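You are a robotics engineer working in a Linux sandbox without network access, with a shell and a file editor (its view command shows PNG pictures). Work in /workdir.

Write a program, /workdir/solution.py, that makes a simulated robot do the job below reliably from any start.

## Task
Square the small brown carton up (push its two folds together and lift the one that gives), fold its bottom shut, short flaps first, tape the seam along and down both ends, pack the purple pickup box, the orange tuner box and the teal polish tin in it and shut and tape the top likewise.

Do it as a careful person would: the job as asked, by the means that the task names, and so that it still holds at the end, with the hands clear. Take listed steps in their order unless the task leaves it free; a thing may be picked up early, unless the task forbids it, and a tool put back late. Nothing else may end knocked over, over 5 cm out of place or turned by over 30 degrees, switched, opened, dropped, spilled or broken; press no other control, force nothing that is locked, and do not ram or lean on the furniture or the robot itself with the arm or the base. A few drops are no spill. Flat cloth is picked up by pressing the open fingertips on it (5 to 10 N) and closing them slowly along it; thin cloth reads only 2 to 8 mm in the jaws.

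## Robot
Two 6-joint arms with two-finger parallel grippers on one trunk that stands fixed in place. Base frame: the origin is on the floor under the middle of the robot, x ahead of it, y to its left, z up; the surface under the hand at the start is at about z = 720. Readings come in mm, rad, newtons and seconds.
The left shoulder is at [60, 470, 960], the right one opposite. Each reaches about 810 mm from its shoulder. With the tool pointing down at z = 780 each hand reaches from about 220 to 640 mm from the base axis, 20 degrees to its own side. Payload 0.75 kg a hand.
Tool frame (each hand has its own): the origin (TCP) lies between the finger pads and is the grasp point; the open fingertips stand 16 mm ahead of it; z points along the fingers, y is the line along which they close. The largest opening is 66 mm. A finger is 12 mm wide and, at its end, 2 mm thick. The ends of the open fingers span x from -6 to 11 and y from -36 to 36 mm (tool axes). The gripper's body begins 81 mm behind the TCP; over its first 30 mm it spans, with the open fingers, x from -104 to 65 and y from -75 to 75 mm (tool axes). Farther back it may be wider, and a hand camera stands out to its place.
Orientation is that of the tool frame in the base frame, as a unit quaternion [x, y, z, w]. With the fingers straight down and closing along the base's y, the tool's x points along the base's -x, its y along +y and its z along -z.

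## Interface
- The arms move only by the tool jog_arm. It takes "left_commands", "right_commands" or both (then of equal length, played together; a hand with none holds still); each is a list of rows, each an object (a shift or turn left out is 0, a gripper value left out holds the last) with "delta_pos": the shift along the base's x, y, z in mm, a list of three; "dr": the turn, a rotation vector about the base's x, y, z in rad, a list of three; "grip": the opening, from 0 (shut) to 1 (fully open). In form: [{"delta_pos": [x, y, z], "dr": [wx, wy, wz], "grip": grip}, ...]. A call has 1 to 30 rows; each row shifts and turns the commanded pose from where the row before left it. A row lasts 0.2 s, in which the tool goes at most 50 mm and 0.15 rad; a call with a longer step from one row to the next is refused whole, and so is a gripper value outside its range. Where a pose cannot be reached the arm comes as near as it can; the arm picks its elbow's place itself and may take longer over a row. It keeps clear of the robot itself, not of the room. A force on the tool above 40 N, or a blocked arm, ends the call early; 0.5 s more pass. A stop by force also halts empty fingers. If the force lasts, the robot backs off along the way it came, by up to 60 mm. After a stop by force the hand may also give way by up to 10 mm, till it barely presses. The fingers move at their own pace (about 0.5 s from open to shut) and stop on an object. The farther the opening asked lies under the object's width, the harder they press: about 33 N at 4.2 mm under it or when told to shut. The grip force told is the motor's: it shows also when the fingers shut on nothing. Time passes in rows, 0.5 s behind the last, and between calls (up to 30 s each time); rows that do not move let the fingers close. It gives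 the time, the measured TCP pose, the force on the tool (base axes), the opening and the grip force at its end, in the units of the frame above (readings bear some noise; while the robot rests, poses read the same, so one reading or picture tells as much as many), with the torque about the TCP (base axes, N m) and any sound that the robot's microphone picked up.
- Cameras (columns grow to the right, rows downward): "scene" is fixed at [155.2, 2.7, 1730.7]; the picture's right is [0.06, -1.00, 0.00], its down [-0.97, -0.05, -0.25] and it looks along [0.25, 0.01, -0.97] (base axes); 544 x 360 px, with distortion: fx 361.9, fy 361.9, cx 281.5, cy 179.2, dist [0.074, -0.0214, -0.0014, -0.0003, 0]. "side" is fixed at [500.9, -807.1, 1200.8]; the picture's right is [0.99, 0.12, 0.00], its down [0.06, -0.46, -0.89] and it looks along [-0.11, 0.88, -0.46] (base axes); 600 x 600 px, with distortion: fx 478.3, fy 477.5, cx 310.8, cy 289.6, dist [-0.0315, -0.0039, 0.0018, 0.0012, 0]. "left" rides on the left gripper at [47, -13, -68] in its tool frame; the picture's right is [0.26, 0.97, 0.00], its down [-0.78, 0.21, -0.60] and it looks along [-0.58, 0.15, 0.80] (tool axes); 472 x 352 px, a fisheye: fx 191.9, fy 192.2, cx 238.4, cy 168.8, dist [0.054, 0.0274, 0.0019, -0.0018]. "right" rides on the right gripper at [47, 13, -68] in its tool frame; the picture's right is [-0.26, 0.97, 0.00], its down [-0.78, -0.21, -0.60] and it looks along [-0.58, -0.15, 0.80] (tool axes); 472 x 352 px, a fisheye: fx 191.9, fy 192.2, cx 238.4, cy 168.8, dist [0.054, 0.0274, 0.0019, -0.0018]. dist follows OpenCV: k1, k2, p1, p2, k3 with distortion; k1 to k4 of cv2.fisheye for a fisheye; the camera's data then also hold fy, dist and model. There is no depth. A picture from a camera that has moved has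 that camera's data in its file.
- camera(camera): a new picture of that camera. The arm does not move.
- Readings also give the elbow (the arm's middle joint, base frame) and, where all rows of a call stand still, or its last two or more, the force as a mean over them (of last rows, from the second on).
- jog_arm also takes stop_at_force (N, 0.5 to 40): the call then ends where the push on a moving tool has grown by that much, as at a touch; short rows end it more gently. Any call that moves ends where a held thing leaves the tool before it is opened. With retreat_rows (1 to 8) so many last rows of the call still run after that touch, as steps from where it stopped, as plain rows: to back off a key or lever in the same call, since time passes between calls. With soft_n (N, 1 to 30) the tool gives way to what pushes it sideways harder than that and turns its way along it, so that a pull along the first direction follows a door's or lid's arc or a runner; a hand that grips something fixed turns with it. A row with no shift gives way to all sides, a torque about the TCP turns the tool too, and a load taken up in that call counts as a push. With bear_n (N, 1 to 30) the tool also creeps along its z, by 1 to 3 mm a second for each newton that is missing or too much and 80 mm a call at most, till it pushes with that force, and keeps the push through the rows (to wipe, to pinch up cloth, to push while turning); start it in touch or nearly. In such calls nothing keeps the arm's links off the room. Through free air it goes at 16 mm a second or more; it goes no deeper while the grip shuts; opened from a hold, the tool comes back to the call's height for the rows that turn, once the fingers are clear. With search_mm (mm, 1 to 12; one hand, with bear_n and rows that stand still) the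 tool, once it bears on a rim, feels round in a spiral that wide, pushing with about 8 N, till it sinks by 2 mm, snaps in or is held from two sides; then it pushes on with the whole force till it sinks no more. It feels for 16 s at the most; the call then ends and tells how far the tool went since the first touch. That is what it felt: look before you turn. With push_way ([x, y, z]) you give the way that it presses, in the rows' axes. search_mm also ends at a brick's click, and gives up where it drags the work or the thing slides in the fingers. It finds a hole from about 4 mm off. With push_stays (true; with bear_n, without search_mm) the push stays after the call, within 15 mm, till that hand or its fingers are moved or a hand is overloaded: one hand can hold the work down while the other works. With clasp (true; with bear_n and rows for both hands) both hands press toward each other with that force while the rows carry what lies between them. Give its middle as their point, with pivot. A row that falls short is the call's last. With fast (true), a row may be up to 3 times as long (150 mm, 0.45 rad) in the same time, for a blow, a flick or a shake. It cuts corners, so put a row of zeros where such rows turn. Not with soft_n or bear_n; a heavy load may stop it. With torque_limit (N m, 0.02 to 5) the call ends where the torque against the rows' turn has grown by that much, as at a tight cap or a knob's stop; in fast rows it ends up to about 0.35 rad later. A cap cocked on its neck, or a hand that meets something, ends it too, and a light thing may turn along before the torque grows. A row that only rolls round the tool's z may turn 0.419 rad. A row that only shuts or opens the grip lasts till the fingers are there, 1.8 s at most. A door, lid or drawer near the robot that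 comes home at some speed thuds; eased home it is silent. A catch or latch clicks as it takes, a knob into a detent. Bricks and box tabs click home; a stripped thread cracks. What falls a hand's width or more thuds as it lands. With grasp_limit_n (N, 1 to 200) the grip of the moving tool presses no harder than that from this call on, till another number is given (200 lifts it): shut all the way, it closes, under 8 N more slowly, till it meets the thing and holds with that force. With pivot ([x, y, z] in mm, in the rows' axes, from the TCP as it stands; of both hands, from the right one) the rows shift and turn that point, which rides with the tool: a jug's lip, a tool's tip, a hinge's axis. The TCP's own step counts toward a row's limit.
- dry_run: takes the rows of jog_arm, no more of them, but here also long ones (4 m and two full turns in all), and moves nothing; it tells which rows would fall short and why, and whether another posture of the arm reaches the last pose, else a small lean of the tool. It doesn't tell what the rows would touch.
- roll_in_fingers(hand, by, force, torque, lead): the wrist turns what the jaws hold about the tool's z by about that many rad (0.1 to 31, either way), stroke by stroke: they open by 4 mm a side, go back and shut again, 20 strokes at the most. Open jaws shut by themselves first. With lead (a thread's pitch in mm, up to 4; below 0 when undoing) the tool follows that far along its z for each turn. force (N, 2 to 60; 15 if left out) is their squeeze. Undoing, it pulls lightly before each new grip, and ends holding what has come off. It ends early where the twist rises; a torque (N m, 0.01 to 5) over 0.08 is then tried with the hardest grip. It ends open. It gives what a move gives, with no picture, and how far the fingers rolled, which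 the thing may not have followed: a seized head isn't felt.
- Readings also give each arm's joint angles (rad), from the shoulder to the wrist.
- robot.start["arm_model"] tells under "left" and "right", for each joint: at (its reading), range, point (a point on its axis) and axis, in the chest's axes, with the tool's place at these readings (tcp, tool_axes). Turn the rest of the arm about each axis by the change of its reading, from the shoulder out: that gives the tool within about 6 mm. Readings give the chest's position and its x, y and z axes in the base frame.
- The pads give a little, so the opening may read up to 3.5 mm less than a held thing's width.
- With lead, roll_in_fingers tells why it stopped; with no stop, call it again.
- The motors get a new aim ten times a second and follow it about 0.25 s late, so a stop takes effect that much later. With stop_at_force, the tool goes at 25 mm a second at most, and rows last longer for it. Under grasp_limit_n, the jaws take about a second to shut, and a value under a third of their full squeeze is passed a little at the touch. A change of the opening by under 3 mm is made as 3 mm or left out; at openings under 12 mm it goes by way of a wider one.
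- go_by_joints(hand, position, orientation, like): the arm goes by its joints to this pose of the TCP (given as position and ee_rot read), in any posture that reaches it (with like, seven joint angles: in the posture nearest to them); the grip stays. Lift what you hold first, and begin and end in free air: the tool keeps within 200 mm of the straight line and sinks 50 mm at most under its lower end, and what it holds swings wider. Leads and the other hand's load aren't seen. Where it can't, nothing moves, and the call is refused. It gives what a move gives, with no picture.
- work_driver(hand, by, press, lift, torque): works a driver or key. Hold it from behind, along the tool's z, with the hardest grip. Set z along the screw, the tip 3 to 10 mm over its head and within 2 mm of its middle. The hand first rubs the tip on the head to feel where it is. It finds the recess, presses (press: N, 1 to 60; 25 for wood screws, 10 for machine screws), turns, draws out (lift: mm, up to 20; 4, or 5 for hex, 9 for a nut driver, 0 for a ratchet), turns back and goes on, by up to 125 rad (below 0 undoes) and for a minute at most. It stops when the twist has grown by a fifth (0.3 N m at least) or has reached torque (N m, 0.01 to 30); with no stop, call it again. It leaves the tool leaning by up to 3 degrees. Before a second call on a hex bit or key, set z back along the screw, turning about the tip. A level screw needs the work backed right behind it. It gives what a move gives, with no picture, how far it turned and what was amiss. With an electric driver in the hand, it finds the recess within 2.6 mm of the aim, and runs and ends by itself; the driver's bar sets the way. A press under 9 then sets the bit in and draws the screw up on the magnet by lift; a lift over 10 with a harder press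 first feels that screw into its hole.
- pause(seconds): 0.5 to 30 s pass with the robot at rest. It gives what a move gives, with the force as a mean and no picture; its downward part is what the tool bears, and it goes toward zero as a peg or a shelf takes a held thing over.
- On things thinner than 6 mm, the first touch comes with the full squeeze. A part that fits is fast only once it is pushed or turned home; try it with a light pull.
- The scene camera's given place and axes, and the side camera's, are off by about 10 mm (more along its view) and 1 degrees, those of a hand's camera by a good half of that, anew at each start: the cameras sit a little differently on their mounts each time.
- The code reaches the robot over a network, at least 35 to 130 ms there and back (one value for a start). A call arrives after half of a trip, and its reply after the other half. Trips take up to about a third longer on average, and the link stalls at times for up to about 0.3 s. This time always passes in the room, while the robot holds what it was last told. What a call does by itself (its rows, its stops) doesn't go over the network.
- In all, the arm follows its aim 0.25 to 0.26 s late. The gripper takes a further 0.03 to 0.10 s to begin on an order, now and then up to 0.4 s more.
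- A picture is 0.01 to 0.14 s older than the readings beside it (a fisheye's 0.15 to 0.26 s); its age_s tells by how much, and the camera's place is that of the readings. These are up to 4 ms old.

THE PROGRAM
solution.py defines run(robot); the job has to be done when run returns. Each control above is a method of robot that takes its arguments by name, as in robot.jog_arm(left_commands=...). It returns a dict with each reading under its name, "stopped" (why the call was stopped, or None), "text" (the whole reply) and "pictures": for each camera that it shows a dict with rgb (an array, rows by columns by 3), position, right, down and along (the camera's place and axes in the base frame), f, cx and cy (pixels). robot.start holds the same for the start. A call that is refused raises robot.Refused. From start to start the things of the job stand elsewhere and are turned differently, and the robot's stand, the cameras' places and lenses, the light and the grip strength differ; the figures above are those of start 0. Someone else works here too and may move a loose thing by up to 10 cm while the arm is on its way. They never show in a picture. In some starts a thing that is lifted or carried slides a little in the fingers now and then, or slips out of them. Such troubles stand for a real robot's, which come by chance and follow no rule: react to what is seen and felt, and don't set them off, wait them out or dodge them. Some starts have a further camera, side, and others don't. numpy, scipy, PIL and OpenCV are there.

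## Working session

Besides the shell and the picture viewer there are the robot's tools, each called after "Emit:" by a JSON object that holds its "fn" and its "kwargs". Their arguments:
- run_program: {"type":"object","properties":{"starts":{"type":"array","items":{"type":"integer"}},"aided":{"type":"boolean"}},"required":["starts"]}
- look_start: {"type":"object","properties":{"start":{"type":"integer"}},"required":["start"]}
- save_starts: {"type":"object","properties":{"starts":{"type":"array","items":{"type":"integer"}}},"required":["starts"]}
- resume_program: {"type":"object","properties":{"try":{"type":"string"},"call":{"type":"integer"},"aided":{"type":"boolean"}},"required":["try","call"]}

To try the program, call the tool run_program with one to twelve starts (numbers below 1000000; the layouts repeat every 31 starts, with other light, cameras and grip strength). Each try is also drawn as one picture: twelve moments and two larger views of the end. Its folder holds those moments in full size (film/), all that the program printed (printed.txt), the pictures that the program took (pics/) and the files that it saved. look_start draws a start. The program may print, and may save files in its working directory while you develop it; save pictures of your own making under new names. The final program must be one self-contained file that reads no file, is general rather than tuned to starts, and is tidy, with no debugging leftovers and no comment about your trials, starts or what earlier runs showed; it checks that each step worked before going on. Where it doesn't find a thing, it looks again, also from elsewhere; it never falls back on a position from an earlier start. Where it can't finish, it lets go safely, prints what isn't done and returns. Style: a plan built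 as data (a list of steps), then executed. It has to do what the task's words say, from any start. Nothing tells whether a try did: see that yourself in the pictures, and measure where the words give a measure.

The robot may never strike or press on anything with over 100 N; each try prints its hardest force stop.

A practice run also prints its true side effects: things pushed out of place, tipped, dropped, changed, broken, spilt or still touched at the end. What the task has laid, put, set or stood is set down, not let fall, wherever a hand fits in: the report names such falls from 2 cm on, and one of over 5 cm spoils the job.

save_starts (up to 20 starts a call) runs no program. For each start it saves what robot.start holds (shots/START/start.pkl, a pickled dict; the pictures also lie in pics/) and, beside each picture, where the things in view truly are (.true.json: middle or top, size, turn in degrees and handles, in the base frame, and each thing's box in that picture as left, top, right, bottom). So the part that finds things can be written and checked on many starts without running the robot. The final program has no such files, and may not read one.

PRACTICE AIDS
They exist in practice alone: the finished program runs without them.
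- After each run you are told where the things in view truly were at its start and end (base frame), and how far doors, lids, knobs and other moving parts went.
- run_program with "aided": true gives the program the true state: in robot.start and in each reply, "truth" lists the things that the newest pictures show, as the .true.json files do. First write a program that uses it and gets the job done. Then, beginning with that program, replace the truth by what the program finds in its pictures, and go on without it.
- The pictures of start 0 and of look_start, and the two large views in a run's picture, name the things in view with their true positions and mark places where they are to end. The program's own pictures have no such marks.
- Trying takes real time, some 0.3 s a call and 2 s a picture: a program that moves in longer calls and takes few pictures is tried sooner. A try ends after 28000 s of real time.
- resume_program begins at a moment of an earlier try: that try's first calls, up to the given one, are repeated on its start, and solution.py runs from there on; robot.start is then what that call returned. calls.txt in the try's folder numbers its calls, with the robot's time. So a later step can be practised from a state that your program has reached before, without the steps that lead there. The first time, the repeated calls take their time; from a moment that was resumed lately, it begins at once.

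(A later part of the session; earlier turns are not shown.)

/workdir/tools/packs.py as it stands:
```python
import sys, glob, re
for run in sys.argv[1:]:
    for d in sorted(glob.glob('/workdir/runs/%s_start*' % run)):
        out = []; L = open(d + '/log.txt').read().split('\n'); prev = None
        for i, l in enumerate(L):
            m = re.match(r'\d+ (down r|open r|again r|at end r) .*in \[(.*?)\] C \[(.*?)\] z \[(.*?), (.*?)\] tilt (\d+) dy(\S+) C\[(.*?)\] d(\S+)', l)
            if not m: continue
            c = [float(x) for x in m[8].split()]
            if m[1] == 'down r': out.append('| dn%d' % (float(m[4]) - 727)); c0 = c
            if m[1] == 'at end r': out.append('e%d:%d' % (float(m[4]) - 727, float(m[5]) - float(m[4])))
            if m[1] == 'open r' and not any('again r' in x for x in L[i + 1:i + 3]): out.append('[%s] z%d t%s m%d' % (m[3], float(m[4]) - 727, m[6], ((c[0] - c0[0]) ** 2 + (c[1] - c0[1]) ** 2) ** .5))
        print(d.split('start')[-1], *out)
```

Emit:
{"fn": "run_program", "kwargs": {"starts": [141,147,134,139,151,128,140,143,133,145,136,130], "aided": true}}

```text
start 141: the program ran to its end; ended at 1786 s after 956 calls; force stops 0; side effects: none; picture: runs/095_start141/film.png
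truly, at the start (base frame, mm): purple pickup box middle [298.0, 127.0, 749.0], turned 118.0 degrees; small brown carton inside top [432.0, -177.0, 793.0], turned 129.0 degrees; orange tuner box middle [385.0, 166.0, 751.0], turned 111.0 degrees; teal polish tin middle [471.0, 206.0, 754.0], turned 115.0 degrees; small brown carton left wall middle [419.0, -232.0, 728.0], turned to 2.0 degrees (shut 90.0, open 0.0); small brown carton left top flap middle [356.0, -284.0, 728.0], turned to 0.0 degrees (shut 90.0, open 0.0); small brown carton left bottom flap middle [483.0, -180.0, 728.0], turned to 0.0 degrees (shut 90.0, open 0.0); small brown carton front top flap middle [330.0, -260.0, 722.0], turned to 0.0 degrees (shut 90.0, open 0.0); small brown carton front bottom flap middle [464.0, -150.0, 722.0], turned to 0.0 degrees (shut 90.0, open 0.0); small brown carton back wall middle [308.0, -97.0, 731.0], turned to 178.0 degrees (shut 90.0, open 0.0); order board middle [385.0, 166.0, 724.0], turned 115.0 degrees; small brown carton back top flap middle [242.0, -152.0, 731.0], turned to 0.0 degrees (shut 90.0, open 0.0); small brown carton back bottom flap middle [375.0, -42.0, 731.0], turned to 0.0 degrees (shut 90.0, open 0.0); small brown carton right bottom flap middle [350.0, -17.0, 724.0], turned to -0.0 degrees (shut 90.0, open 0.0); small brown carton right wall middle [286.0, -69.0, 724.0], turned to 2.0 degrees (shut 90.0, open 0.0); small brown carton right top flap middle [222.0, -122.0, 724.0], turned to -0.0 degrees (shut 90.0, open 0.0)
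truly, at the end (base frame, mm): small brown carton middle [322.0, -193.0, 772.0], turned 127.0 degrees; red tape gun middle [387.0, -536.0, 749.0], turned 22.0 degrees
truly, parts that move: small brown carton left wall turns from 90 (shut) to 0 (open) degrees: 2 at the start, 2 to 135 on the way, 87.2 at the end; small brown carton left top flap turns from 90 (shut) to 0 (open) degrees: 0 at the start, -0.3 to 123.8 on the way, 90 at the end; small brown carton left bottom flap turns from 90 (shut) to 0 (open) degrees: 0 at the start, -4.7 to 124.2 on the way, 89.7 at the end; small brown carton front top flap turns from 90 (shut) to 0 (open) degrees: 0 at the start, -2.6 to 90.3 on the way, 90.2 at the end; small brown carton front bottom flap turns from 90 (shut) to 0 (open) degrees: 0 at the start, 0 to 90.4 on the way, 90 at the end; small brown carton back wall turns from 90 (shut) to 0 (open) degrees: 178 at the start, 45 to 178 on the way, 92.8 at the end; small brown carton back top flap turns from 90 (shut) to 0 (open) degrees: 0 at the start, -0.5 to 90.3 on the way, 90.3 at the end; small brown carton back bottom flap turns from 90 (shut) to 0 (open) degrees: 0 at the start, -1.4 to 90.3 on the way, 90 at the end

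start 147: the program ran to its end; ended at 231 s after 111 calls; force stops 0; side effects: none; picture: runs/095_start147/film.png
truly, at the start (base frame, mm): small brown carton middle [413.0, -207.0, 722.0], turned -103.0 degrees; purple pickup box middle [481.0, 12.0, 749.0], turned -161.0 degrees; small brown carton inside top [370.0, -197.0, 793.0], turned -103.0 degrees; orange tuner box middle [454.0, 103.0, 751.0], turned -168.0 degrees; teal polish tin middle [427.0, 194.0, 754.0], turned -164.0 degrees; order board middle [454.0, 103.0, 724.0], turned -164.0 degrees; small brown carton left bottom flap middle [340.0, -155.0, 728.0], turned to 0.0 degrees (shut 90.0, open 0.0); small brown carton front bottom flap middle [329.0, -188.0, 722.0], turned to 0.0 degrees (shut 90.0, open 0.0); small brown carton left wall middle [421.0, -173.0, 728.0], turned to 2.0 degrees (shut 90.0, open 0.0); small brown carton back bottom flap middle [298.0, -325.0, 731.0], turned to 0.0 degrees (shut 90.0, open 0.0); small brown carton back wall middle [383.0, -344.0, 731.0], turned to 178.0 degrees (shut 90.0, open 0.0); small brown carton left top flap middle [501.0, -191.0, 728.0], turned to 0.0 degrees (shut 90.0, open 0.0); small brown carton front top flap middle [497.0, -226.0, 722.0], turned to 0.0 degrees (shut 90.0, open 0.0); small brown carton back top flap middle [467.0, -363.0, 731.0], turned to 0.0 degrees (shut 90.0, open 0.0); red tape gun middle [372.0, -564.0, 749.0], turned 21.0 degrees; carton leaflet middle [775.0, -148.0, 853.0], turned -100.0 degrees
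truly, at the end (base frame, mm): small brown carton middle [329.0, -169.0, 722.0], turned -102.0 degrees; purple pickup box middle [481.0, 12.0, 749.0], turned -161.0 degrees; small brown carton inside top [286.0, -160.0, 793.0], turned -102.0 degrees; orange tuner box middle [454.0, 103.0, 751.0], turned -168.0 degrees; teal polish tin middle [427.0, 194.0, 754.0], turned -164.0 degrees; red tape gun middle [372.0, -564.0, 749.0], turned 21.0 degrees; small brown carton right wall middle [294.0, -340.0, 724.0], turned to 2.0 degrees (shut 90.0, open 0.0)
truly, parts that move: small brown carton left bottom flap turns from 90 (shut) to 0 (open) degrees: 0 at the start, 0 to 0 on the way, 0 at the end; small brown carton front bottom flap turns from 90 (shut) to 0 (open) degrees: 0 at the start, 0 to 0 on the way, 0 at the end; small brown carton left wall turns from 90 (shut) to 0 (open) degrees: 2 at the start, 2 to 2 on the way, 2 at the end; small brown carton back bottom flap turns from 90 (shut) to 0 (open) degrees: 0 at the start, 0 to 0 on the way, 0 at the end; small brown carton back wall turns from 90 (shut) to 0 (open) degrees: 178 at the start, 178 to 178 on the way, 178 at the end; small brown carton left top flap turns from 90 (shut) to 0 (open) degrees: 0 at the start, 0 to 0 on the way, 0 at the end; small brown carton front top flap turns from 90 (shut) to 0 (open) degrees: 0 at the start, 0 to 0 on the way, 0 at the end; small brown carton back top flap turns from 90 (shut) to 0 (open) degrees: 0 at the start, 0 to 0 on the way, 0 at the end

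start 134: the program ran to its end; ended at 1703 s after 907 calls; force stops 0; side effects: none; picture: runs/095_start134/film.png
truly, at the start (base frame, mm): purple pickup box middle [549.0, 118.0, 749.0], turned -113.0 degrees; small brown carton inside top [356.0, -102.0, 793.0], turned -119.0 degrees; orange tuner box middle [464.0, 160.0, 751.0], turned -120.0 degrees; teal polish tin middle [379.0, 202.0, 754.0], turned -116.0 degrees; small brown carton back wall middle [328.0, -246.0, 731.0], turned to 178.0 degrees (shut 90.0, open 0.0); small brown carton back top flap middle [403.0, -288.0, 731.0], turned to 0.0 degrees (shut 90.0, open 0.0); small brown carton left wall middle [412.0, -93.0, 728.0], turned to 2.0 degrees (shut 90.0, open 0.0); small brown carton right wall middle [310.0, -277.0, 724.0], turned to 2.0 degrees (shut 90.0, open 0.0); small brown carton back bottom flap middle [252.0, -204.0, 731.0], turned to 0.0 degrees (shut 90.0, open 0.0); small brown carton front top flap middle [471.0, -166.0, 722.0], turned to 0.0 degrees (shut 90.0, open 0.0); small brown carton left top flap middle [484.0, -133.0, 728.0], turned to 0.0 degrees (shut 90.0, open 0.0); small brown carton right top flap middle [383.0, -317.0, 724.0], turned to -0.0 degrees (shut 90.0, open 0.0); small brown carton front bottom flap middle [320.0, -82.0, 722.0], turned to 0.0 degrees (shut 90.0, open 0.0); small brown carton left bottom flap middle [340.0, -53.0, 728.0], turned to 0.0 degrees (shut 90.0, open 0.0); small brown carton right bottom flap middle [238.0, -237.0, 724.0], turned to -0.0 degrees (shut 90.0, open 0.0); order board middle [464.0, 160.0, 724.0], turned -116.0 degrees
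truly, at the end (base frame, mm): small brown carton middle [345.0, -196.0, 772.0], turned 128.0 degrees; red tape gun middle [444.0, -454.0, 749.0], turned -25.0 degrees
truly, parts that move: small brown carton back wall turns from 90 (shut) to 0 (open) degrees: 178 at the start, 45 to 178 on the way, 92.7 at the end; small brown carton back top flap turns from 90 (shut) to 0 (open) degrees: 0 at the start, -2.6 to 90.3 on the way, 90.3 at the end; small brown carton left wall turns from 90 (shut) to 0 (open) degrees: 2 at the start, 2 to 135 on the way, 87.3 at the end; small brown carton right wall turns from 90 (shut) to 0 (open) degrees: 2 at the start, 2 to 135 on the way, 87.3 at the end; small brown carton back bottom flap turns from 90 (shut) to 0 (open) degrees: 0 at the start, -1.4 to 90.3 on the way, 90 at the end; small brown carton front top flap turns from 90 (shut) to 0 (open) degrees: 0 at the start, -2.3 to 90.3 on the way, 90.3 at the end; small brown carton left top flap turns from 90 (shut) to 0 (open) degrees: 0 at the start, 0 to 125.1 on the way, 90 at the end; small brown carton right top flap turns from 90 (shut) to 0 (open) degrees: -0 at the start, -1.6 to 113.3 on the way, 90 at the end

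start 139: the program ran to its end; ended at 2335 s after 1287 calls; force stops 1, the hardest at 42 N; side effects: none; picture: runs/095_start139/film.png
truly, at the start (base frame, mm): small brown carton middle [313.0, -117.0, 722.0], turned -87.0 degrees; purple pickup box middle [484.0, 108.0, 749.0], turned -167.0 degrees; small brown carton inside top [268.0, -119.0, 793.0], turned -87.0 degrees; orange tuner box middle [468.0, 201.0, 751.0], turned -174.0 degrees; teal polish tin middle [452.0, 295.0, 754.0], turned -170.0 degrees; order board middle [468.0, 201.0, 724.0], turned -170.0 degrees; small brown carton left wall middle [310.0, -82.0, 728.0], turned to 2.0 degrees (shut 90.0, open 0.0); small brown carton left top flap middle [393.0, -77.0, 728.0], turned to 0.0 degrees (shut 90.0, open 0.0); small brown carton front top flap middle [399.0, -112.0, 722.0], turned to 0.0 degrees (shut 90.0, open 0.0); small brown carton left bottom flap middle [228.0, -86.0, 728.0], turned to 0.0 degrees (shut 90.0, open 0.0); small brown carton front bottom flap middle [226.0, -122.0, 722.0], turned to 0.0 degrees (shut 90.0, open 0.0); small brown carton back wall middle [321.0, -256.0, 731.0], turned to 178.0 degrees (shut 90.0, open 0.0); small brown carton back top flap middle [407.0, -251.0, 731.0], turned to 0.0 degrees (shut 90.0, open 0.0); small brown carton back bottom flap middle [235.0, -261.0, 731.0], turned to 0.0 degrees (shut 90.0, open 0.0); small brown carton right wall middle [323.0, -292.0, 724.0], turned to 2.0 degrees (shut 90.0, open 0.0); small brown carton right bottom flap middle [241.0, -296.0, 724.0], turned to -0.0 degrees (shut 90.0, open 0.0)
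truly, at the end (base frame, mm): small brown carton middle [340.0, -193.0, 772.0], turned 128.0 degrees; red tape gun middle [402.0, -471.0, 749.0], turned 24.0 degrees
truly, parts that move: small brown carton left wall turns from 90 (shut) to 0 (open) degrees: 2 at the start, 2 to 135 on the way, 87.3 at the end; small brown carton left top flap turns from 90 (shut) to 0 (open) degrees: 0 at the start, -0.4 to 124.6 on the way, 90 at the end; small brown carton front top flap turns from 90 (shut) to 0 (open) degrees: 0 at the start, -0.9 to 90.3 on the way, 90.2 at the end; small brown carton left bottom flap turns from 90 (shut) to 0 (open) degrees: 0 at the start, -4.1 to 124.4 on the way, 89.7 at the end; small brown carton front bottom flap turns from 90 (shut) to 0 (open) degrees: 0 at the start, 0 to 90.4 on the way, 90 at the end; small brown carton back wall turns from 90 (shut) to 0 (open) degrees: 178 at the start, 45 to 178 on the way, 92.7 at the end; small brown carton back top flap turns from 90 (shut) to 0 (open) degrees: 0 at the start, -4 to 90.4 on the way, 90.3 at the end; small brown carton back bottom flap turns from 90 (shut) to 0 (open) degrees: 0 at the start, -0.8 to 90.3 on the way, 90 at the end

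start 151: the program ran to its end; ended at 1909 s after 1027 calls; force stops 0; side effects: none; picture: runs/095_start151/film.png
truly, at the start (base frame, mm): small brown carton middle [401.0, -125.0, 722.0], turned -102.0 degrees; purple pickup box middle [515.0, 130.0, 749.0], turned 154.0 degrees; small brown carton inside top [357.0, -116.0, 793.0], turned -102.0 degrees; orange tuner box middle [561.0, 213.0, 751.0], turned 147.0 degrees; teal polish tin middle [607.0, 296.0, 754.0], turned 151.0 degrees; small brown carton left bottom flap middle [327.0, -74.0, 728.0], turned to 0.0 degrees (shut 90.0, open 0.0); small brown carton front bottom flap middle [316.0, -108.0, 722.0], turned to 0.0 degrees (shut 90.0, open 0.0); small brown carton left wall middle [408.0, -91.0, 728.0], turned to 2.0 degrees (shut 90.0, open 0.0); small brown carton back bottom flap middle [288.0, -245.0, 731.0], turned to 0.0 degrees (shut 90.0, open 0.0); small brown carton back wall middle [373.0, -262.0, 731.0], turned to 178.0 degrees (shut 90.0, open 0.0); small brown carton left top flap middle [489.0, -107.0, 728.0], turned to 0.0 degrees (shut 90.0, open 0.0); small brown carton front top flap middle [486.0, -142.0, 722.0], turned to 0.0 degrees (shut 90.0, open 0.0); order board middle [561.0, 213.0, 724.0], turned 151.0 degrees; small brown carton back top flap middle [458.0, -279.0, 731.0], turned to 0.0 degrees (shut 90.0, open 0.0)
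truly, at the end (base frame, mm): small brown carton middle [328.0, -202.0, 772.0], turned 127.0 degrees; red tape gun middle [475.0, -498.0, 749.0], turned 22.0 degrees
truly, parts that move: small brown carton left bottom flap turns from 90 (shut) to 0 (open) degrees: 0 at the start, -4.6 to 124.6 on the way, 89.7 at the end; small brown carton front bottom flap turns from 90 (shut) to 0 (open) degrees: 0 at the start, 0 to 90.4 on the way, 90 at the end; small brown carton left wall turns from 90 (shut) to 0 (open) degrees: 2 at the start, 2 to 135 on the way, 87.3 at the end; small brown carton back bottom flap turns from 90 (shut) to 0 (open) degrees: 0 at the start, -1.1 to 90.3 on the way, 90 at the end; small brown carton back wall turns from 90 (shut) to 0 (open) degrees: 178 at the start, 45 to 178 on the way, 92.7 at the end; small brown carton left top flap turns from 90 (shut) to 0 (open) degrees: 0 at the start, -0.9 to 123.9 on the way, 90 at the end; small brown carton front top flap turns from 90 (shut) to 0 (open) degrees: 0 at the start, -4.1 to 90.3 on the way, 90.2 at the end; small brown carton back top flap turns from 90 (shut) to 0 (open) degrees: 0 at the start, -1.4 to 90.3 on the way, 90.3 at the end

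start 128: the program ran to its end; ended at 2331 s after 1273 calls; force stops 1, the hardest at 40 N; side effects: none; picture: runs/095_start128/film.png
truly, at the start (base frame, mm): small brown carton middle [426.0, 6.0, 722.0], turned -77.0 degrees; purple pickup box middle [571.0, 234.0, 749.0], turned -83.0 degrees; small brown carton inside top [383.0, -4.0, 793.0], turned -77.0 degrees; orange tuner box middle [476.0, 228.0, 751.0], turned -90.0 degrees; teal polish tin middle [381.0, 221.0, 754.0], turned -86.0 degrees; small brown carton front bottom flap middle [342.0, -14.0, 722.0], turned to 0.0 degrees (shut 90.0, open 0.0); small brown carton left bottom flap middle [338.0, 21.0, 728.0], turned to 0.0 degrees (shut 90.0, open 0.0); small brown carton back bottom flap middle [373.0, -150.0, 731.0], turned to 0.0 degrees (shut 90.0, open 0.0); small brown carton right bottom flap middle [385.0, -183.0, 724.0], turned to -0.0 degrees (shut 90.0, open 0.0); small brown carton left wall middle [418.0, 40.0, 728.0], turned to 2.0 degrees (shut 90.0, open 0.0); small brown carton back wall middle [457.0, -131.0, 731.0], turned to 178.0 degrees (shut 90.0, open 0.0); small brown carton left top flap middle [499.0, 58.0, 728.0], turned to 0.0 degrees (shut 90.0, open 0.0); order board middle [476.0, 228.0, 724.0], turned -86.0 degrees; small brown carton front top flap middle [510.0, 25.0, 722.0], turned to 0.0 degrees (shut 90.0, open 0.0); small brown carton back top flap middle [542.0, -111.0, 731.0], turned to 0.0 degrees (shut 90.0, open 0.0); small brown carton right top flap middle [546.0, -147.0, 724.0], turned to -0.0 degrees (shut 90.0, open 0.0)
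truly, at the end (base frame, mm): small brown carton middle [334.0, -193.0, 772.0], turned 129.0 degrees; small brown carton inside top [390.0, -148.0, 728.0], turned 129.0 degrees; red tape gun middle [448.0, -345.0, 749.0], turned -5.0 degrees
truly, parts that move: small brown carton front bottom flap turns from 90 (shut) to 0 (open) degrees: 0 at the start, 0 to 90.4 on the way, 90 at the end; small brown carton left bottom flap turns from 90 (shut) to 0 (open) degrees: 0 at the start, -3.4 to 124.4 on the way, 89.7 at the end; small brown carton back bottom flap turns from 90 (shut) to 0 (open) degrees: 0 at the start, -0.8 to 90.3 on the way, 90 at the end; small brown carton right bottom flap turns from 90 (shut) to 0 (open) degrees: -0 at the start, -4.9 to 121.5 on the way, 89.7 at the end; small brown carton left wall turns from 90 (shut) to 0 (open) degrees: 2 at the start, 2 to 135 on the way, 87.4 at the end; small brown carton back wall turns from 90 (shut) to 0 (open) degrees: 178 at the start, 45 to 178 on the way, 92.6 at the end; small brown carton left top flap turns from 90 (shut) to 0 (open) degrees: 0 at the start, -0.1 to 125 on the way, 90 at the end; small brown carton front top flap turns from 90 (shut) to 0 (open) degrees: 0 at the start, -1.9 to 90.3 on the way, 90.2 at the end

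start 140: the program ran to its end; ended at 1914 s after 1023 calls; force stops 0; side effects: none; picture: runs/095_start140/film.png
truly, at the start (base frame, mm): small brown carton middle [460.0, -22.0, 722.0], turned -107.0 degrees; purple pickup box middle [445.0, 209.0, 749.0], turned 95.0 degrees; small brown carton inside top [417.0, -9.0, 793.0], turned -107.0 degrees; orange tuner box middle [540.0, 212.0, 751.0], turned 88.0 degrees; teal polish tin middle [635.0, 216.0, 754.0], turned 92.0 degrees; small brown carton back wall middle [419.0, -156.0, 731.0], turned to 178.0 degrees (shut 90.0, open 0.0); small brown carton back bottom flap middle [336.0, -130.0, 731.0], turned to 0.0 degrees (shut 90.0, open 0.0); small brown carton right bottom flap middle [330.0, -165.0, 724.0], turned to -0.0 degrees (shut 90.0, open 0.0); small brown carton back top flap middle [501.0, -181.0, 731.0], turned to 0.0 degrees (shut 90.0, open 0.0); small brown carton front bottom flap middle [377.0, 3.0, 722.0], turned to 0.0 degrees (shut 90.0, open 0.0); small brown carton left wall middle [470.0, 12.0, 728.0], turned to 2.0 degrees (shut 90.0, open 0.0); small brown carton left bottom flap middle [391.0, 36.0, 728.0], turned to 0.0 degrees (shut 90.0, open 0.0); small brown carton front top flap middle [542.0, -47.0, 722.0], turned to 0.0 degrees (shut 90.0, open 0.0); small brown carton left top flap middle [549.0, -13.0, 728.0], turned to 0.0 degrees (shut 90.0, open 0.0); order board middle [540.0, 212.0, 724.0], turned 92.0 degrees; red tape gun middle [394.0, -403.0, 749.0], turned 11.0 degrees
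truly, at the end (base frame, mm): small brown carton middle [342.0, -199.0, 772.0], turned 130.0 degrees; red tape gun middle [399.0, -373.0, 749.0], turned 32.0 degrees
truly, parts that move: small brown carton back wall turns from 90 (shut) to 0 (open) degrees: 178 at the start, 45 to 178 on the way, 92.7 at the end; small brown carton back bottom flap turns from 90 (shut) to 0 (open) degrees: 0 at the start, -1.4 to 90.3 on the way, 90 at the end; small brown carton right bottom flap turns from 90 (shut) to 0 (open) degrees: -0 at the start, -4.9 to 116.4 on the way, 89.7 at the end; small brown carton back top flap turns from 90 (shut) to 0 (open) degrees: 0 at the start, -0.9 to 90.3 on the way, 90.3 at the end; small brown carton front bottom flap turns from 90 (shut) to 0 (open) degrees: 0 at the start, 0 to 90.3 on the way, 90 at the end; small brown carton left wall turns from 90 (shut) to 0 (open) degrees: 2 at the start, 2 to 135 on the way, 87.3 at the end; small brown carton left bottom flap turns from 90 (shut) to 0 (open) degrees: 0 at the start, -4.9 to 124.5 on the way, 89.7 at the end; small brown carton front top flap turns from 90 (shut) to 0 (open) degrees: 0 at the start, -3.9 to 90.3 on the way, 90.3 at the end

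start 143: the program ran to its end; ended at 1649 s after 839 calls; force stops 0; side effects: none; picture: runs/095_start143/film.png
truly, at the start (base frame, mm): small brown carton middle [410.0, -25.0, 722.0], turned -90.0 degrees; purple pickup box middle [392.0, 341.0, 749.0], turned 32.0 degrees; small brown carton inside top [365.0, -25.0, 793.0], turned -90.0 degrees; orange tuner box middle [437.0, 258.0, 751.0], turned 25.0 degrees; teal polish tin middle [483.0, 174.0, 754.0], turned 29.0 degrees; order board middle [437.0, 258.0, 724.0], turned 29.0 degrees; small brown carton back bottom flap middle [324.0, -165.0, 731.0], turned to 0.0 degrees (shut 90.0, open 0.0); small brown carton back wall middle [410.0, -165.0, 731.0], turned to 178.0 degrees (shut 90.0, open 0.0); small brown carton front bottom flap middle [324.0, -25.0, 722.0], turned to 0.0 degrees (shut 90.0, open 0.0); small brown carton left bottom flap middle [328.0, 10.0, 728.0], turned to 0.0 degrees (shut 90.0, open 0.0); small brown carton left wall middle [410.0, 10.0, 728.0], turned to 2.0 degrees (shut 90.0, open 0.0); small brown carton back top flap middle [496.0, -165.0, 731.0], turned to 0.0 degrees (shut 90.0, open 0.0); small brown carton front top flap middle [496.0, -25.0, 722.0], turned to 0.0 degrees (shut 90.0, open 0.0); small brown carton left top flap middle [492.0, 10.0, 728.0], turned to 0.0 degrees (shut 90.0, open 0.0); red tape gun middle [400.0, -400.0, 749.0], turned 0.0 degrees; carton leaflet middle [740.0, -80.0, 853.0], turned -90.0 degrees
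truly, at the end (base frame, mm): small brown carton middle [334.0, -195.0, 772.0], turned 129.0 degrees; purple pickup box middle [430.0, -202.0, 747.0], turned 38.0 degrees; small brown carton inside top [390.0, -149.0, 728.0], turned 129.0 degrees; orange tuner box middle [346.0, -89.0, 750.0], turned 46.0 degrees; teal polish tin middle [407.0, -130.0, 748.0], turned 7.0 degrees; red tape gun middle [420.0, -406.0, 749.0], turned -7.0 degrees
truly, parts that move: small brown carton back bottom flap turns from 90 (shut) to 0 (open) degrees: 0 at the start, -1.1 to 90.3 on the way, 90 at the end; small brown carton back wall turns from 90 (shut) to 0 (open) degrees: 178 at the start, 45 to 178 on the way, 92.8 at the end; small brown carton front bottom flap turns from 90 (shut) to 0 (open) degrees: 0 at the start, 0 to 90.3 on the way, 90 at the end; small brown carton left bottom flap turns from 90 (shut) to 0 (open) degrees: 0 at the start, -3.4 to 124.5 on the way, 89.7 at the end; small brown carton left wall turns from 90 (shut) to 0 (open) degrees: 2 at the start, 2 to 135 on the way, 87.2 at the end; small brown carton back top flap turns from 90 (shut) to 0 (open) degrees: 0 at the start, -2.2 to 90.3 on the way, 90.3 at the end; small brown carton front top flap turns from 90 (shut) to 0 (open) degrees: 0 at the start, -1 to 90.3 on the way, 90.3 at the end; small brown carton left top flap turns from 90 (shut) to 0 (open) degrees: 0 at the start, -0.2 to 124.7 on the way, 90 at the end

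start 133: the program ran to its end; ended at 1730 s after 946 calls; force stops 0; side effects: none; picture: runs/095_start133/film.png
truly, at the start (base frame, mm): small brown carton middle [366.0, -120.0, 722.0], turned -85.0 degrees; purple pickup box middle [492.0, 91.0, 749.0], turned -171.0 degrees; small brown carton inside top [321.0, -124.0, 793.0], turned -85.0 degrees; orange tuner box middle [482.0, 185.0, 751.0], turned -178.0 degrees; teal polish tin middle [473.0, 280.0, 754.0], turned -174.0 degrees; order board middle [482.0, 185.0, 724.0], turned -174.0 degrees; small brown carton left wall middle [363.0, -85.0, 728.0], turned to 2.0 degrees (shut 90.0, open 0.0); small brown carton left bottom flap middle [281.0, -92.0, 728.0], turned to 0.0 degrees (shut 90.0, open 0.0); small brown carton front bottom flap middle [280.0, -127.0, 722.0], turned to 0.0 degrees (shut 90.0, open 0.0); small brown carton left top flap middle [445.0, -78.0, 728.0], turned to 0.0 degrees (shut 90.0, open 0.0); small brown carton back wall middle [377.0, -260.0, 731.0], turned to 178.0 degrees (shut 90.0, open 0.0); small brown carton back bottom flap middle [291.0, -267.0, 731.0], turned to 0.0 degrees (shut 90.0, open 0.0); small brown carton front top flap middle [452.0, -113.0, 722.0], turned to 0.0 degrees (shut 90.0, open 0.0); small brown carton back top flap middle [463.0, -253.0, 731.0], turned to 0.0 degrees (shut 90.0, open 0.0); carton leaflet middle [693.0, -260.0, 853.0], turned -103.0 degrees
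truly, at the end (base frame, mm): small brown carton middle [335.0, -194.0, 772.0], turned 129.0 degrees; red tape gun middle [369.0, -466.0, 749.0], turned 16.0 degrees
truly, parts that move: small brown carton left wall turns from 90 (shut) to 0 (open) degrees: 2 at the start, 2 to 135 on the way, 87.3 at the end; small brown carton left bottom flap turns from 90 (shut) to 0 (open) degrees: 0 at the start, -4.4 to 124.1 on the way, 89.7 at the end; small brown carton front bottom flap turns from 90 (shut) to 0 (open) degrees: 0 at the start, 0 to 90.4 on the way, 90 at the end; small brown carton left top flap turns from 90 (shut) to 0 (open) degrees: 0 at the start, 0 to 118.5 on the way, 90 at the end; small brown carton back wall turns from 90 (shut) to 0 (open) degrees: 178 at the start, 45 to 178 on the way, 92.7 at the end; small brown carton back bottom flap turns from 90 (shut) to 0 (open) degrees: 0 at the start, -1.1 to 90.3 on the way, 90 at the end; small brown carton front top flap turns from 90 (shut) to 0 (open) degrees: 0 at the start, -1.7 to 90.3 on the way, 90.3 at the end; small brown carton back top flap turns from 90 (shut) to 0 (open) degrees: 0 at the start, -1.9 to 90.3 on the way, 90.3 at the end

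start 145: the program ran to its end; ended at 1744 s after 921 calls; force stops 0; side effects: none; picture: runs/095_start145/film.png
truly, at the start (base frame, mm): small brown carton middle [484.0, -162.0, 722.0], turned -87.0 degrees; purple pickup box middle [401.0, 253.0, 749.0], turned 5.0 degrees; small brown carton inside top [440.0, -164.0, 793.0], turned -87.0 degrees; orange tuner box middle [404.0, 158.0, 751.0], turned -2.0 degrees; teal polish tin middle [406.0, 63.0, 754.0], turned 2.0 degrees; order board middle [404.0, 158.0, 724.0], turned 2.0 degrees; small brown carton left bottom flap middle [400.0, -131.0, 728.0], turned to 0.0 degrees (shut 90.0, open 0.0); small brown carton front bottom flap middle [398.0, -166.0, 722.0], turned to 0.0 degrees (shut 90.0, open 0.0); small brown carton left wall middle [482.0, -126.0, 728.0], turned to 2.0 degrees (shut 90.0, open 0.0); small brown carton back bottom flap middle [405.0, -306.0, 731.0], turned to 0.0 degrees (shut 90.0, open 0.0); small brown carton right bottom flap middle [411.0, -341.0, 724.0], turned to -0.0 degrees (shut 90.0, open 0.0); small brown carton back wall middle [491.0, -301.0, 731.0], turned to 178.0 degrees (shut 90.0, open 0.0); small brown carton left top flap middle [565.0, -122.0, 728.0], turned to 0.0 degrees (shut 90.0, open 0.0); small brown carton front top flap middle [570.0, -157.0, 722.0], turned to 0.0 degrees (shut 90.0, open 0.0); small brown carton right wall middle [493.0, -337.0, 724.0], turned to 2.0 degrees (shut 90.0, open 0.0); small brown carton back top flap middle [578.0, -297.0, 731.0], turned to 0.0 degrees (shut 90.0, open 0.0)
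truly, at the end (base frame, mm): small brown carton middle [335.0, -195.0, 772.0], turned 128.0 degrees; small brown carton inside top [391.0, -151.0, 728.0], turned 128.0 degrees; red tape gun middle [509.0, -520.0, 749.0], turned -31.0 degrees
truly, parts that move: small brown carton left bottom flap turns from 90 (shut) to 0 (open) degrees: 0 at the start, -4.1 to 124.5 on the way, 89.7 at the end; small brown carton front bottom flap turns from 90 (shut) to 0 (open) degrees: 0 at the start, -0.1 to 90.4 on the way, 90 at the end; small brown carton left wall turns from 90 (shut) to 0 (open) degrees: 2 at the start, 2 to 135 on the way, 87.3 at the end; small brown carton back bottom flap turns from 90 (shut) to 0 (open) degrees: 0 at the start, -1.4 to 90.3 on the way, 90 at the end; small brown carton right bottom flap turns from 90 (shut) to 0 (open) degrees: -0 at the start, -5 to 121.7 on the way, 89.7 at the end; small brown carton back wall turns from 90 (shut) to 0 (open) degrees: 178 at the start, 45 to 178 on the way, 92.7 at the end; small brown carton left top flap turns from 90 (shut) to 0 (open) degrees: 0 at the start, 0 to 124.9 on the way, 90 at the end; small brown carton front top flap turns from 90 (shut) to 0 (open) degrees: 0 at the start, -1.5 to 90.3 on the way, 90.2 at the end

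start 136: the program ran to its end; ended at 1807 s after 975 calls; force stops 0; side effects: none; picture: runs/095_start136/film.png
truly, at the start (base frame, mm): small brown carton middle [362.0, -113.0, 722.0], turned -62.0 degrees; purple pickup box middle [330.0, 100.0, 749.0], turned -169.0 degrees; small brown carton inside top [322.0, -134.0, 793.0], turned -62.0 degrees; orange tuner box middle [316.0, 194.0, 751.0], turned -176.0 degrees; teal polish tin middle [302.0, 288.0, 754.0], turned -172.0 degrees; small brown carton back wall middle [427.0, -237.0, 731.0], turned to 178.0 degrees (shut 90.0, open 0.0); small brown carton left wall middle [345.0, -82.0, 728.0], turned to 2.0 degrees (shut 90.0, open 0.0); small brown carton front top flap middle [438.0, -73.0, 722.0], turned to 0.0 degrees (shut 90.0, open 0.0); small brown carton front bottom flap middle [285.0, -154.0, 722.0], turned to 0.0 degrees (shut 90.0, open 0.0); small brown carton back top flap middle [503.0, -197.0, 731.0], turned to 0.0 degrees (shut 90.0, open 0.0); small brown carton left top flap middle [418.0, -44.0, 728.0], turned to 0.0 degrees (shut 90.0, open 0.0); small brown carton back bottom flap middle [351.0, -277.0, 731.0], turned to 0.0 degrees (shut 90.0, open 0.0); small brown carton left bottom flap middle [272.0, -121.0, 728.0], turned to 0.0 degrees (shut 90.0, open 0.0); small brown carton right wall middle [444.0, -268.0, 724.0], turned to 2.0 degrees (shut 90.0, open 0.0); small brown carton right top flap middle [516.0, -229.0, 724.0], turned to -0.0 degrees (shut 90.0, open 0.0); small brown carton right bottom flap middle [371.0, -306.0, 724.0], turned to -0.0 degrees (shut 90.0, open 0.0)
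truly, at the end (base frame, mm): small brown carton middle [337.0, -193.0, 772.0], turned 129.0 degrees; red tape gun middle [352.0, -456.0, 749.0], turned -16.0 degrees
truly, parts that move: small brown carton back wall turns from 90 (shut) to 0 (open) degrees: 178 at the start, 45 to 178 on the way, 91.2 at the end; small brown carton left wall turns from 90 (shut) to 0 (open) degrees: 2 at the start, 2 to 135 on the way, 88.8 at the end; small brown carton front top flap turns from 90 (shut) to 0 (open) degrees: 0 at the start, -1.5 to 90.3 on the way, 90.2 at the end; small brown carton front bottom flap turns from 90 (shut) to 0 (open) degrees: 0 at the start, 0 to 90.3 on the way, 90 at the end; small brown carton back top flap turns from 90 (shut) to 0 (open) degrees: 0 at the start, -0.9 to 90.3 on the way, 90.3 at the end; small brown carton left top flap turns from 90 (shut) to 0 (open) degrees: 0 at the start, -0.4 to 124.1 on the way, 90 at the end; small brown carton back bottom flap turns from 90 (shut) to 0 (open) degrees: 0 at the start, -0.9 to 90.3 on the way, 90 at the end; small brown carton left bottom flap turns from 90 (shut) to 0 (open) degrees: 0 at the start, -3.3 to 124.2 on the way, 89.7 at the end

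start 130: the program ran to its end; ended at 1799 s after 936 calls; force stops 0; side effects: none; picture: runs/095_start130/film.png
truly, at the start (base frame, mm): small brown carton middle [307.0, -4.0, 722.0], turned -53.0 degrees; purple pickup box middle [401.0, 432.0, 749.0], turned 6.0 degrees; small brown carton inside top [271.0, -31.0, 793.0], turned -53.0 degrees; orange tuner box middle [406.0, 337.0, 751.0], turned -1.0 degrees; teal polish tin middle [411.0, 242.0, 754.0], turned 3.0 degrees; small brown carton left wall middle [285.0, 24.0, 728.0], turned to 2.0 degrees (shut 90.0, open 0.0); small brown carton back wall middle [391.0, -115.0, 731.0], turned to 178.0 degrees (shut 90.0, open 0.0); small brown carton front top flap middle [375.0, 48.0, 722.0], turned to 0.0 degrees (shut 90.0, open 0.0); small brown carton left top flap middle [351.0, 74.0, 728.0], turned to 0.0 degrees (shut 90.0, open 0.0); small brown carton back top flap middle [460.0, -63.0, 731.0], turned to 0.0 degrees (shut 90.0, open 0.0); small brown carton front bottom flap middle [238.0, -56.0, 722.0], turned to 0.0 degrees (shut 90.0, open 0.0); small brown carton left bottom flap middle [220.0, -26.0, 728.0], turned to 0.0 degrees (shut 90.0, open 0.0); small brown carton back bottom flap middle [322.0, -168.0, 731.0], turned to 0.0 degrees (shut 90.0, open 0.0); small brown carton right wall middle [412.0, -144.0, 724.0], turned to 2.0 degrees (shut 90.0, open 0.0); small brown carton right top flap middle [478.0, -94.0, 724.0], turned to -0.0 degrees (shut 90.0, open 0.0); small brown carton right bottom flap middle [347.0, -193.0, 724.0], turned to -0.0 degrees (shut 90.0, open 0.0)
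truly, at the end (base frame, mm): small brown carton middle [329.0, -197.0, 772.0], turned 127.0 degrees; small brown carton inside top [386.0, -154.0, 728.0], turned 127.0 degrees; red tape gun middle [392.0, -389.0, 749.0], turned -12.0 degrees; order board middle [406.0, 337.0, 724.0], turned 3.0 degrees
truly, parts that move: small brown carton left wall turns from 90 (shut) to 0 (open) degrees: 2 at the start, 2 to 135 on the way, 87.3 at the end; small brown carton back wall turns from 90 (shut) to 0 (open) degrees: 178 at the start, 45 to 178 on the way, 92.7 at the end; small brown carton front top flap turns from 90 (shut) to 0 (open) degrees: 0 at the start, -3.5 to 90.3 on the way, 90.2 at the end; small brown carton left top flap turns from 90 (shut) to 0 (open) degrees: 0 at the start, 0 to 124.6 on the way, 90 at the end; small brown carton back top flap turns from 90 (shut) to 0 (open) degrees: 0 at the start, -0.9 to 90.4 on the way, 90.3 at the end; small brown carton front bottom flap turns from 90 (shut) to 0 (open) degrees: 0 at the start, 0 to 90.4 on the way, 90 at the end; small brown carton left bottom flap turns from 90 (shut) to 0 (open) degrees: 0 at the start, -3.2 to 124 on the way, 89.7 at the end; small brown carton back bottom flap turns from 90 (shut) to 0 (open) degrees: 0 at the start, -1.4 to 90.3 on the way, 90 at the end
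```

```bash
cd /workdir; grep -H -B1 "TROUBLE\|FAILED" runs/095_start*/log.txt | grep -v "^--" | sed 's/runs.095_start//; s/.log.txt//; s/\] \[(.*$/]/; s/; the commanded.*//' | cut -c1-170; python3 tools/packs.py 095; tail -25 runs/095_start147/log.txt | cut -c1-200
```

```text
128-334 tape the bottom: stopped in row 3 (left hand): the force on the tool passed its limit at 40 N (the readings are from after the stop)
128:334 TROUBLE [('tape', 2338), ('tape_first_half', 2264), ('roll', 2217), ('settle', 383)] 
128-532 tape the bottom: stopped in row 5 (right hand): the held thing left the tool
128:532 TROUBLE [('tape', 2341), ('put_gun_back', 2133), ('settle', 383), ('move', 369)]
128-813 pack the purple box: stopped in row 5 (right hand): the held thing left the tool
128:813 TROUBLE [('pack', 2589), ('move', 369), ('send', 364)]
128-899 pack the orange box: the orange box is not between the fingers
128:899 TROUBLE [('pack', 2587), ('pick', 2487), ('grasp', 1385)]
133-371 tape the bottom: stopped in row 8 (right hand): the held thing left the tool
133:371 TROUBLE [('tape', 2341), ('put_gun_back', 2136), ('move', 369), ('send', 364)] 
133-657 pack the tin: stopped in row 6 (right hand): the held thing left the tool
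133:657 TROUBLE [('pack', 2589), ('move', 369), ('send', 364)]
136-523 pack the orange box: stopped in row 5 (left hand): the held thing left the tool
136:523 TROUBLE [('pack', 2582), ('pass_on', 2535), ('move', 369), ('send', 364)]
136-615 pack the tin: stopped in row 16 (left hand): the held thing left the tool
136:615 TROUBLE [('pack', 2582), ('pass_on', 2535), ('move', 369), ('send', 364)]
136-872 tape the top: stopped in row 1 (right hand): the held thing left the tool
136:872 TROUBLE [('tape', 2341), ('put_gun_back', 2133), ('settle', 383), ('move', 369)]
139-68 square the carton up: stopped in row 4 (right hand): the force on the tool passed its limit at 42 N (the readings are from after the stop)
139:68 TROUBLE [('square_up', 1646), ('lay_out', 1633), ('drag', 1588), ('settle', 383)] 
139-413 tape the bottom: the roller does not come to rest on the end
139:413 TROUBLE [('tape', 2339), ('tape_second_half', 2281), ('lay', 2253), ('land_on_second_end', 2247)] 
139-456 tape the bottom: stopped in row 24 (right hand): the held thing left the tool
139:456 TROUBLE [('tape', 2337), ('take_gun', 2119), ('settle', 383), ('move', 369)] 
139-635 tape the bottom: the tape does not hold the seam and both ends
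139:635 TROUBLE [('tape', 2345)] 
139-896 pack the orange box: stopped in row 6 (left hand): the held thing left the tool
139:896 TROUBLE [('pack', 2582), ('pass_on', 2535), ('move', 369), ('send', 364)]
140-533 pack the purple box: a finger has landed on the purple box
140:533 TROUBLE [('pack', 2582), ('pass_on', 2533), ('pick', 2486)]
140-644 pack the orange box: the orange box has moved
140:644 TROUBLE [('pack', 2587), ('pick', 2479), ('check_closely', 1432)]
147-71 square the carton up: the left hand has no room for its next move
147:71 TROUBLE [('square_up', 1646), ('lay_out', 1636), ('drag', 1583), ('reach', 1379)] 
147-80 square the carton up: the left hand has no room for its next move
147:80 TROUBLE [('square_up', 1646), ('lay_out', 1636), ('drag', 1583), ('reach', 1379)] 
147-89 square the carton up: the left hand has no room for its next move
147:89 TROUBLE [('square_up', 1646), ('lay_out', 1636), ('drag', 1583), ('reach', 1379)] 
147-98 square the carton up: the left hand has no room for its next move
147:98 TROUBLE [('square_up', 1646), ('lay_out', 1636), ('drag', 1583), ('reach', 1379)] 
147-103  l e[-2 -3 13] f[1 0 -1] r e[2 2 8] f[0 0 0] C[315 -233 726] d-102 th2
147:106 FAILED Trouble('gave up') [] 
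151-386 tape the bottom: the tape does not hold the seam and both ends
151:386 TROUBLE [('tape', 2345)] 
151-735 pack the tin: stopped in row 8 (right hand): the held thing left the tool
151:735 TROUBLE [('pack', 2589), ('move', 369), ('send', 364)]
128 | dn4 e5:58 [65 6] z0 t0 m1 | dn5 e1:60 [-66 1] z0 t0 m1 | dn-2 [-1 26] z-3 t0 m0
130 | dn5 e6:57 [63 0] z0 t0 m1 | dn0 e2:60 [-67 3] z0 t0 m1 | dn-4 [-5 24] z-3 t0 m0
133 | dn0 e5:55 [57 3] z0 t0 m4 | dn0 e3:60 [-69 6] z0 t0 m1 | dn1 [-6 25] z-3 t0 m0
134 | dn7 e2:57 [61 0] z0 t0 m1 | dn4 e2:60 [-63 6] z0 t0 m0 | dn3 [-2 28] z-3 t0 m0
136 | dn9 e5:58 [64 4] z0 t0 m0 | dn3 e3:60 [-71 4] z0 t0 m1 | dn0 [-4 26] z-3 t0 m0
139 | dn8 e3:58 [65 0] z0 t0 m0 | dn5 e0:60 [-66 1] z0 t0 m0 | dn-1 [-1 26] z-4 t0 m0
140 | dn4 e2:58 [60 0] z0 t0 m0 | dn6 e2:61 [-62 2] z0 t0 m2 | dn3 [-1 27] z-3 t0 m0
141 | dn8 e4:57 [65 -1] z0 t0 m1 | dn2 e1:62 [-62 6] z0 t0 m1 | dn2 [1 26] z-3 t0 m0
143 | dn5 e3:58 [64 -2] z0 t0 m3 | dn4 e1:61 [-65 4] z0 t0 m2 | dn0 [-1 25] z-3 t0 m0
145 | dn1 e6:58 [67 1] z0 t0 m2 | dn3 e0:62 [-64 8] z0 t0 m2 | dn2 [2 25] z-3 t0 m0
147
151 | dn4 e7:59 [65 8] z0 t0 m3 | dn5 e4:61 [-69 7] z0 t0 m1 | dn1 [-3 26] z-3 t0 m0
56 == 1 square the carton up t117
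56  best [418.8 -257.5 -70] 0.5 now 14.6
59  look carton m0.70 n165 err [-1 0 -1] th0 C[398 -272 726] d-103 th2
66 slid to [305 -230 726] -102 r e[-2 3 -1] f[2 1 0] C[315 -233 726] d-102 th2
71  look carton m0.70 n221 err [0 1 0] th0 C[316 -234 727] d-102 th2
71 square the carton up: the left hand has no room for its next move
71 TROUBLE [('square_up', 1646), ('lay_out', 1636), ('drag', 1583), ('reach', 1379)] 
76  l e[-1 2 13] f[0 0 0] r e[1 1 7] f[2 1 0] C[315 -234 726] d-102 th2
80  look carton m0.70 n238 err [0 1 0] th0 C[315 -234 726] d-102 th2
80  best [418.8 -257.5 -70] 0.5 now 6.8
80 square the carton up: the left hand has no room for its next move
80 TROUBLE [('square_up', 1646), ('lay_out', 1636), ('drag', 1583), ('reach', 1379)] 
85  l e[-1 -2 13] f[1 1 0] r e[3 3 8] f[0 -1 0] C[315 -234 726] d-102 th2
89  look carton m0.68 n242 err [0 1 0] th0 C[315 -233 726] d-102 th2
89  best [418.8 -257.5 -70] 0.5 now 6.8
89 square the carton up: the left hand has no room for its next move
89 TROUBLE [('square_up', 1646), ('lay_out', 1636), ('drag', 1583), ('reach', 1379)] 
94  l e[-2 -3 13] f[2 0 0] r e[3 2 8] f[0 0 -1] C[315 -233 726] d-102 th2
98  look carton m0.69 n242 err [0 0 0] th0 C[315 -233 726] d-102 th2
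98  best [418.8 -257.5 -70] 0.5 now 6.8
98 square the carton up: the left hand has no room for its next move
98 TROUBLE [('square_up', 1646), ('lay_out', 1636), ('drag', 1583), ('reach', 1379)] 
103  l e[-2 -3 13] f[1 0 -1] r e[2 2 8] f[0 0 0] C[315 -233 726] d-102 th2
106 FAILED Trouble('gave up') [] 
111  l e[-4 -7 7] f[0 1 2] r e[2 2 6] f[0 0 -2] C[315 -233 726] d-102 th2
```

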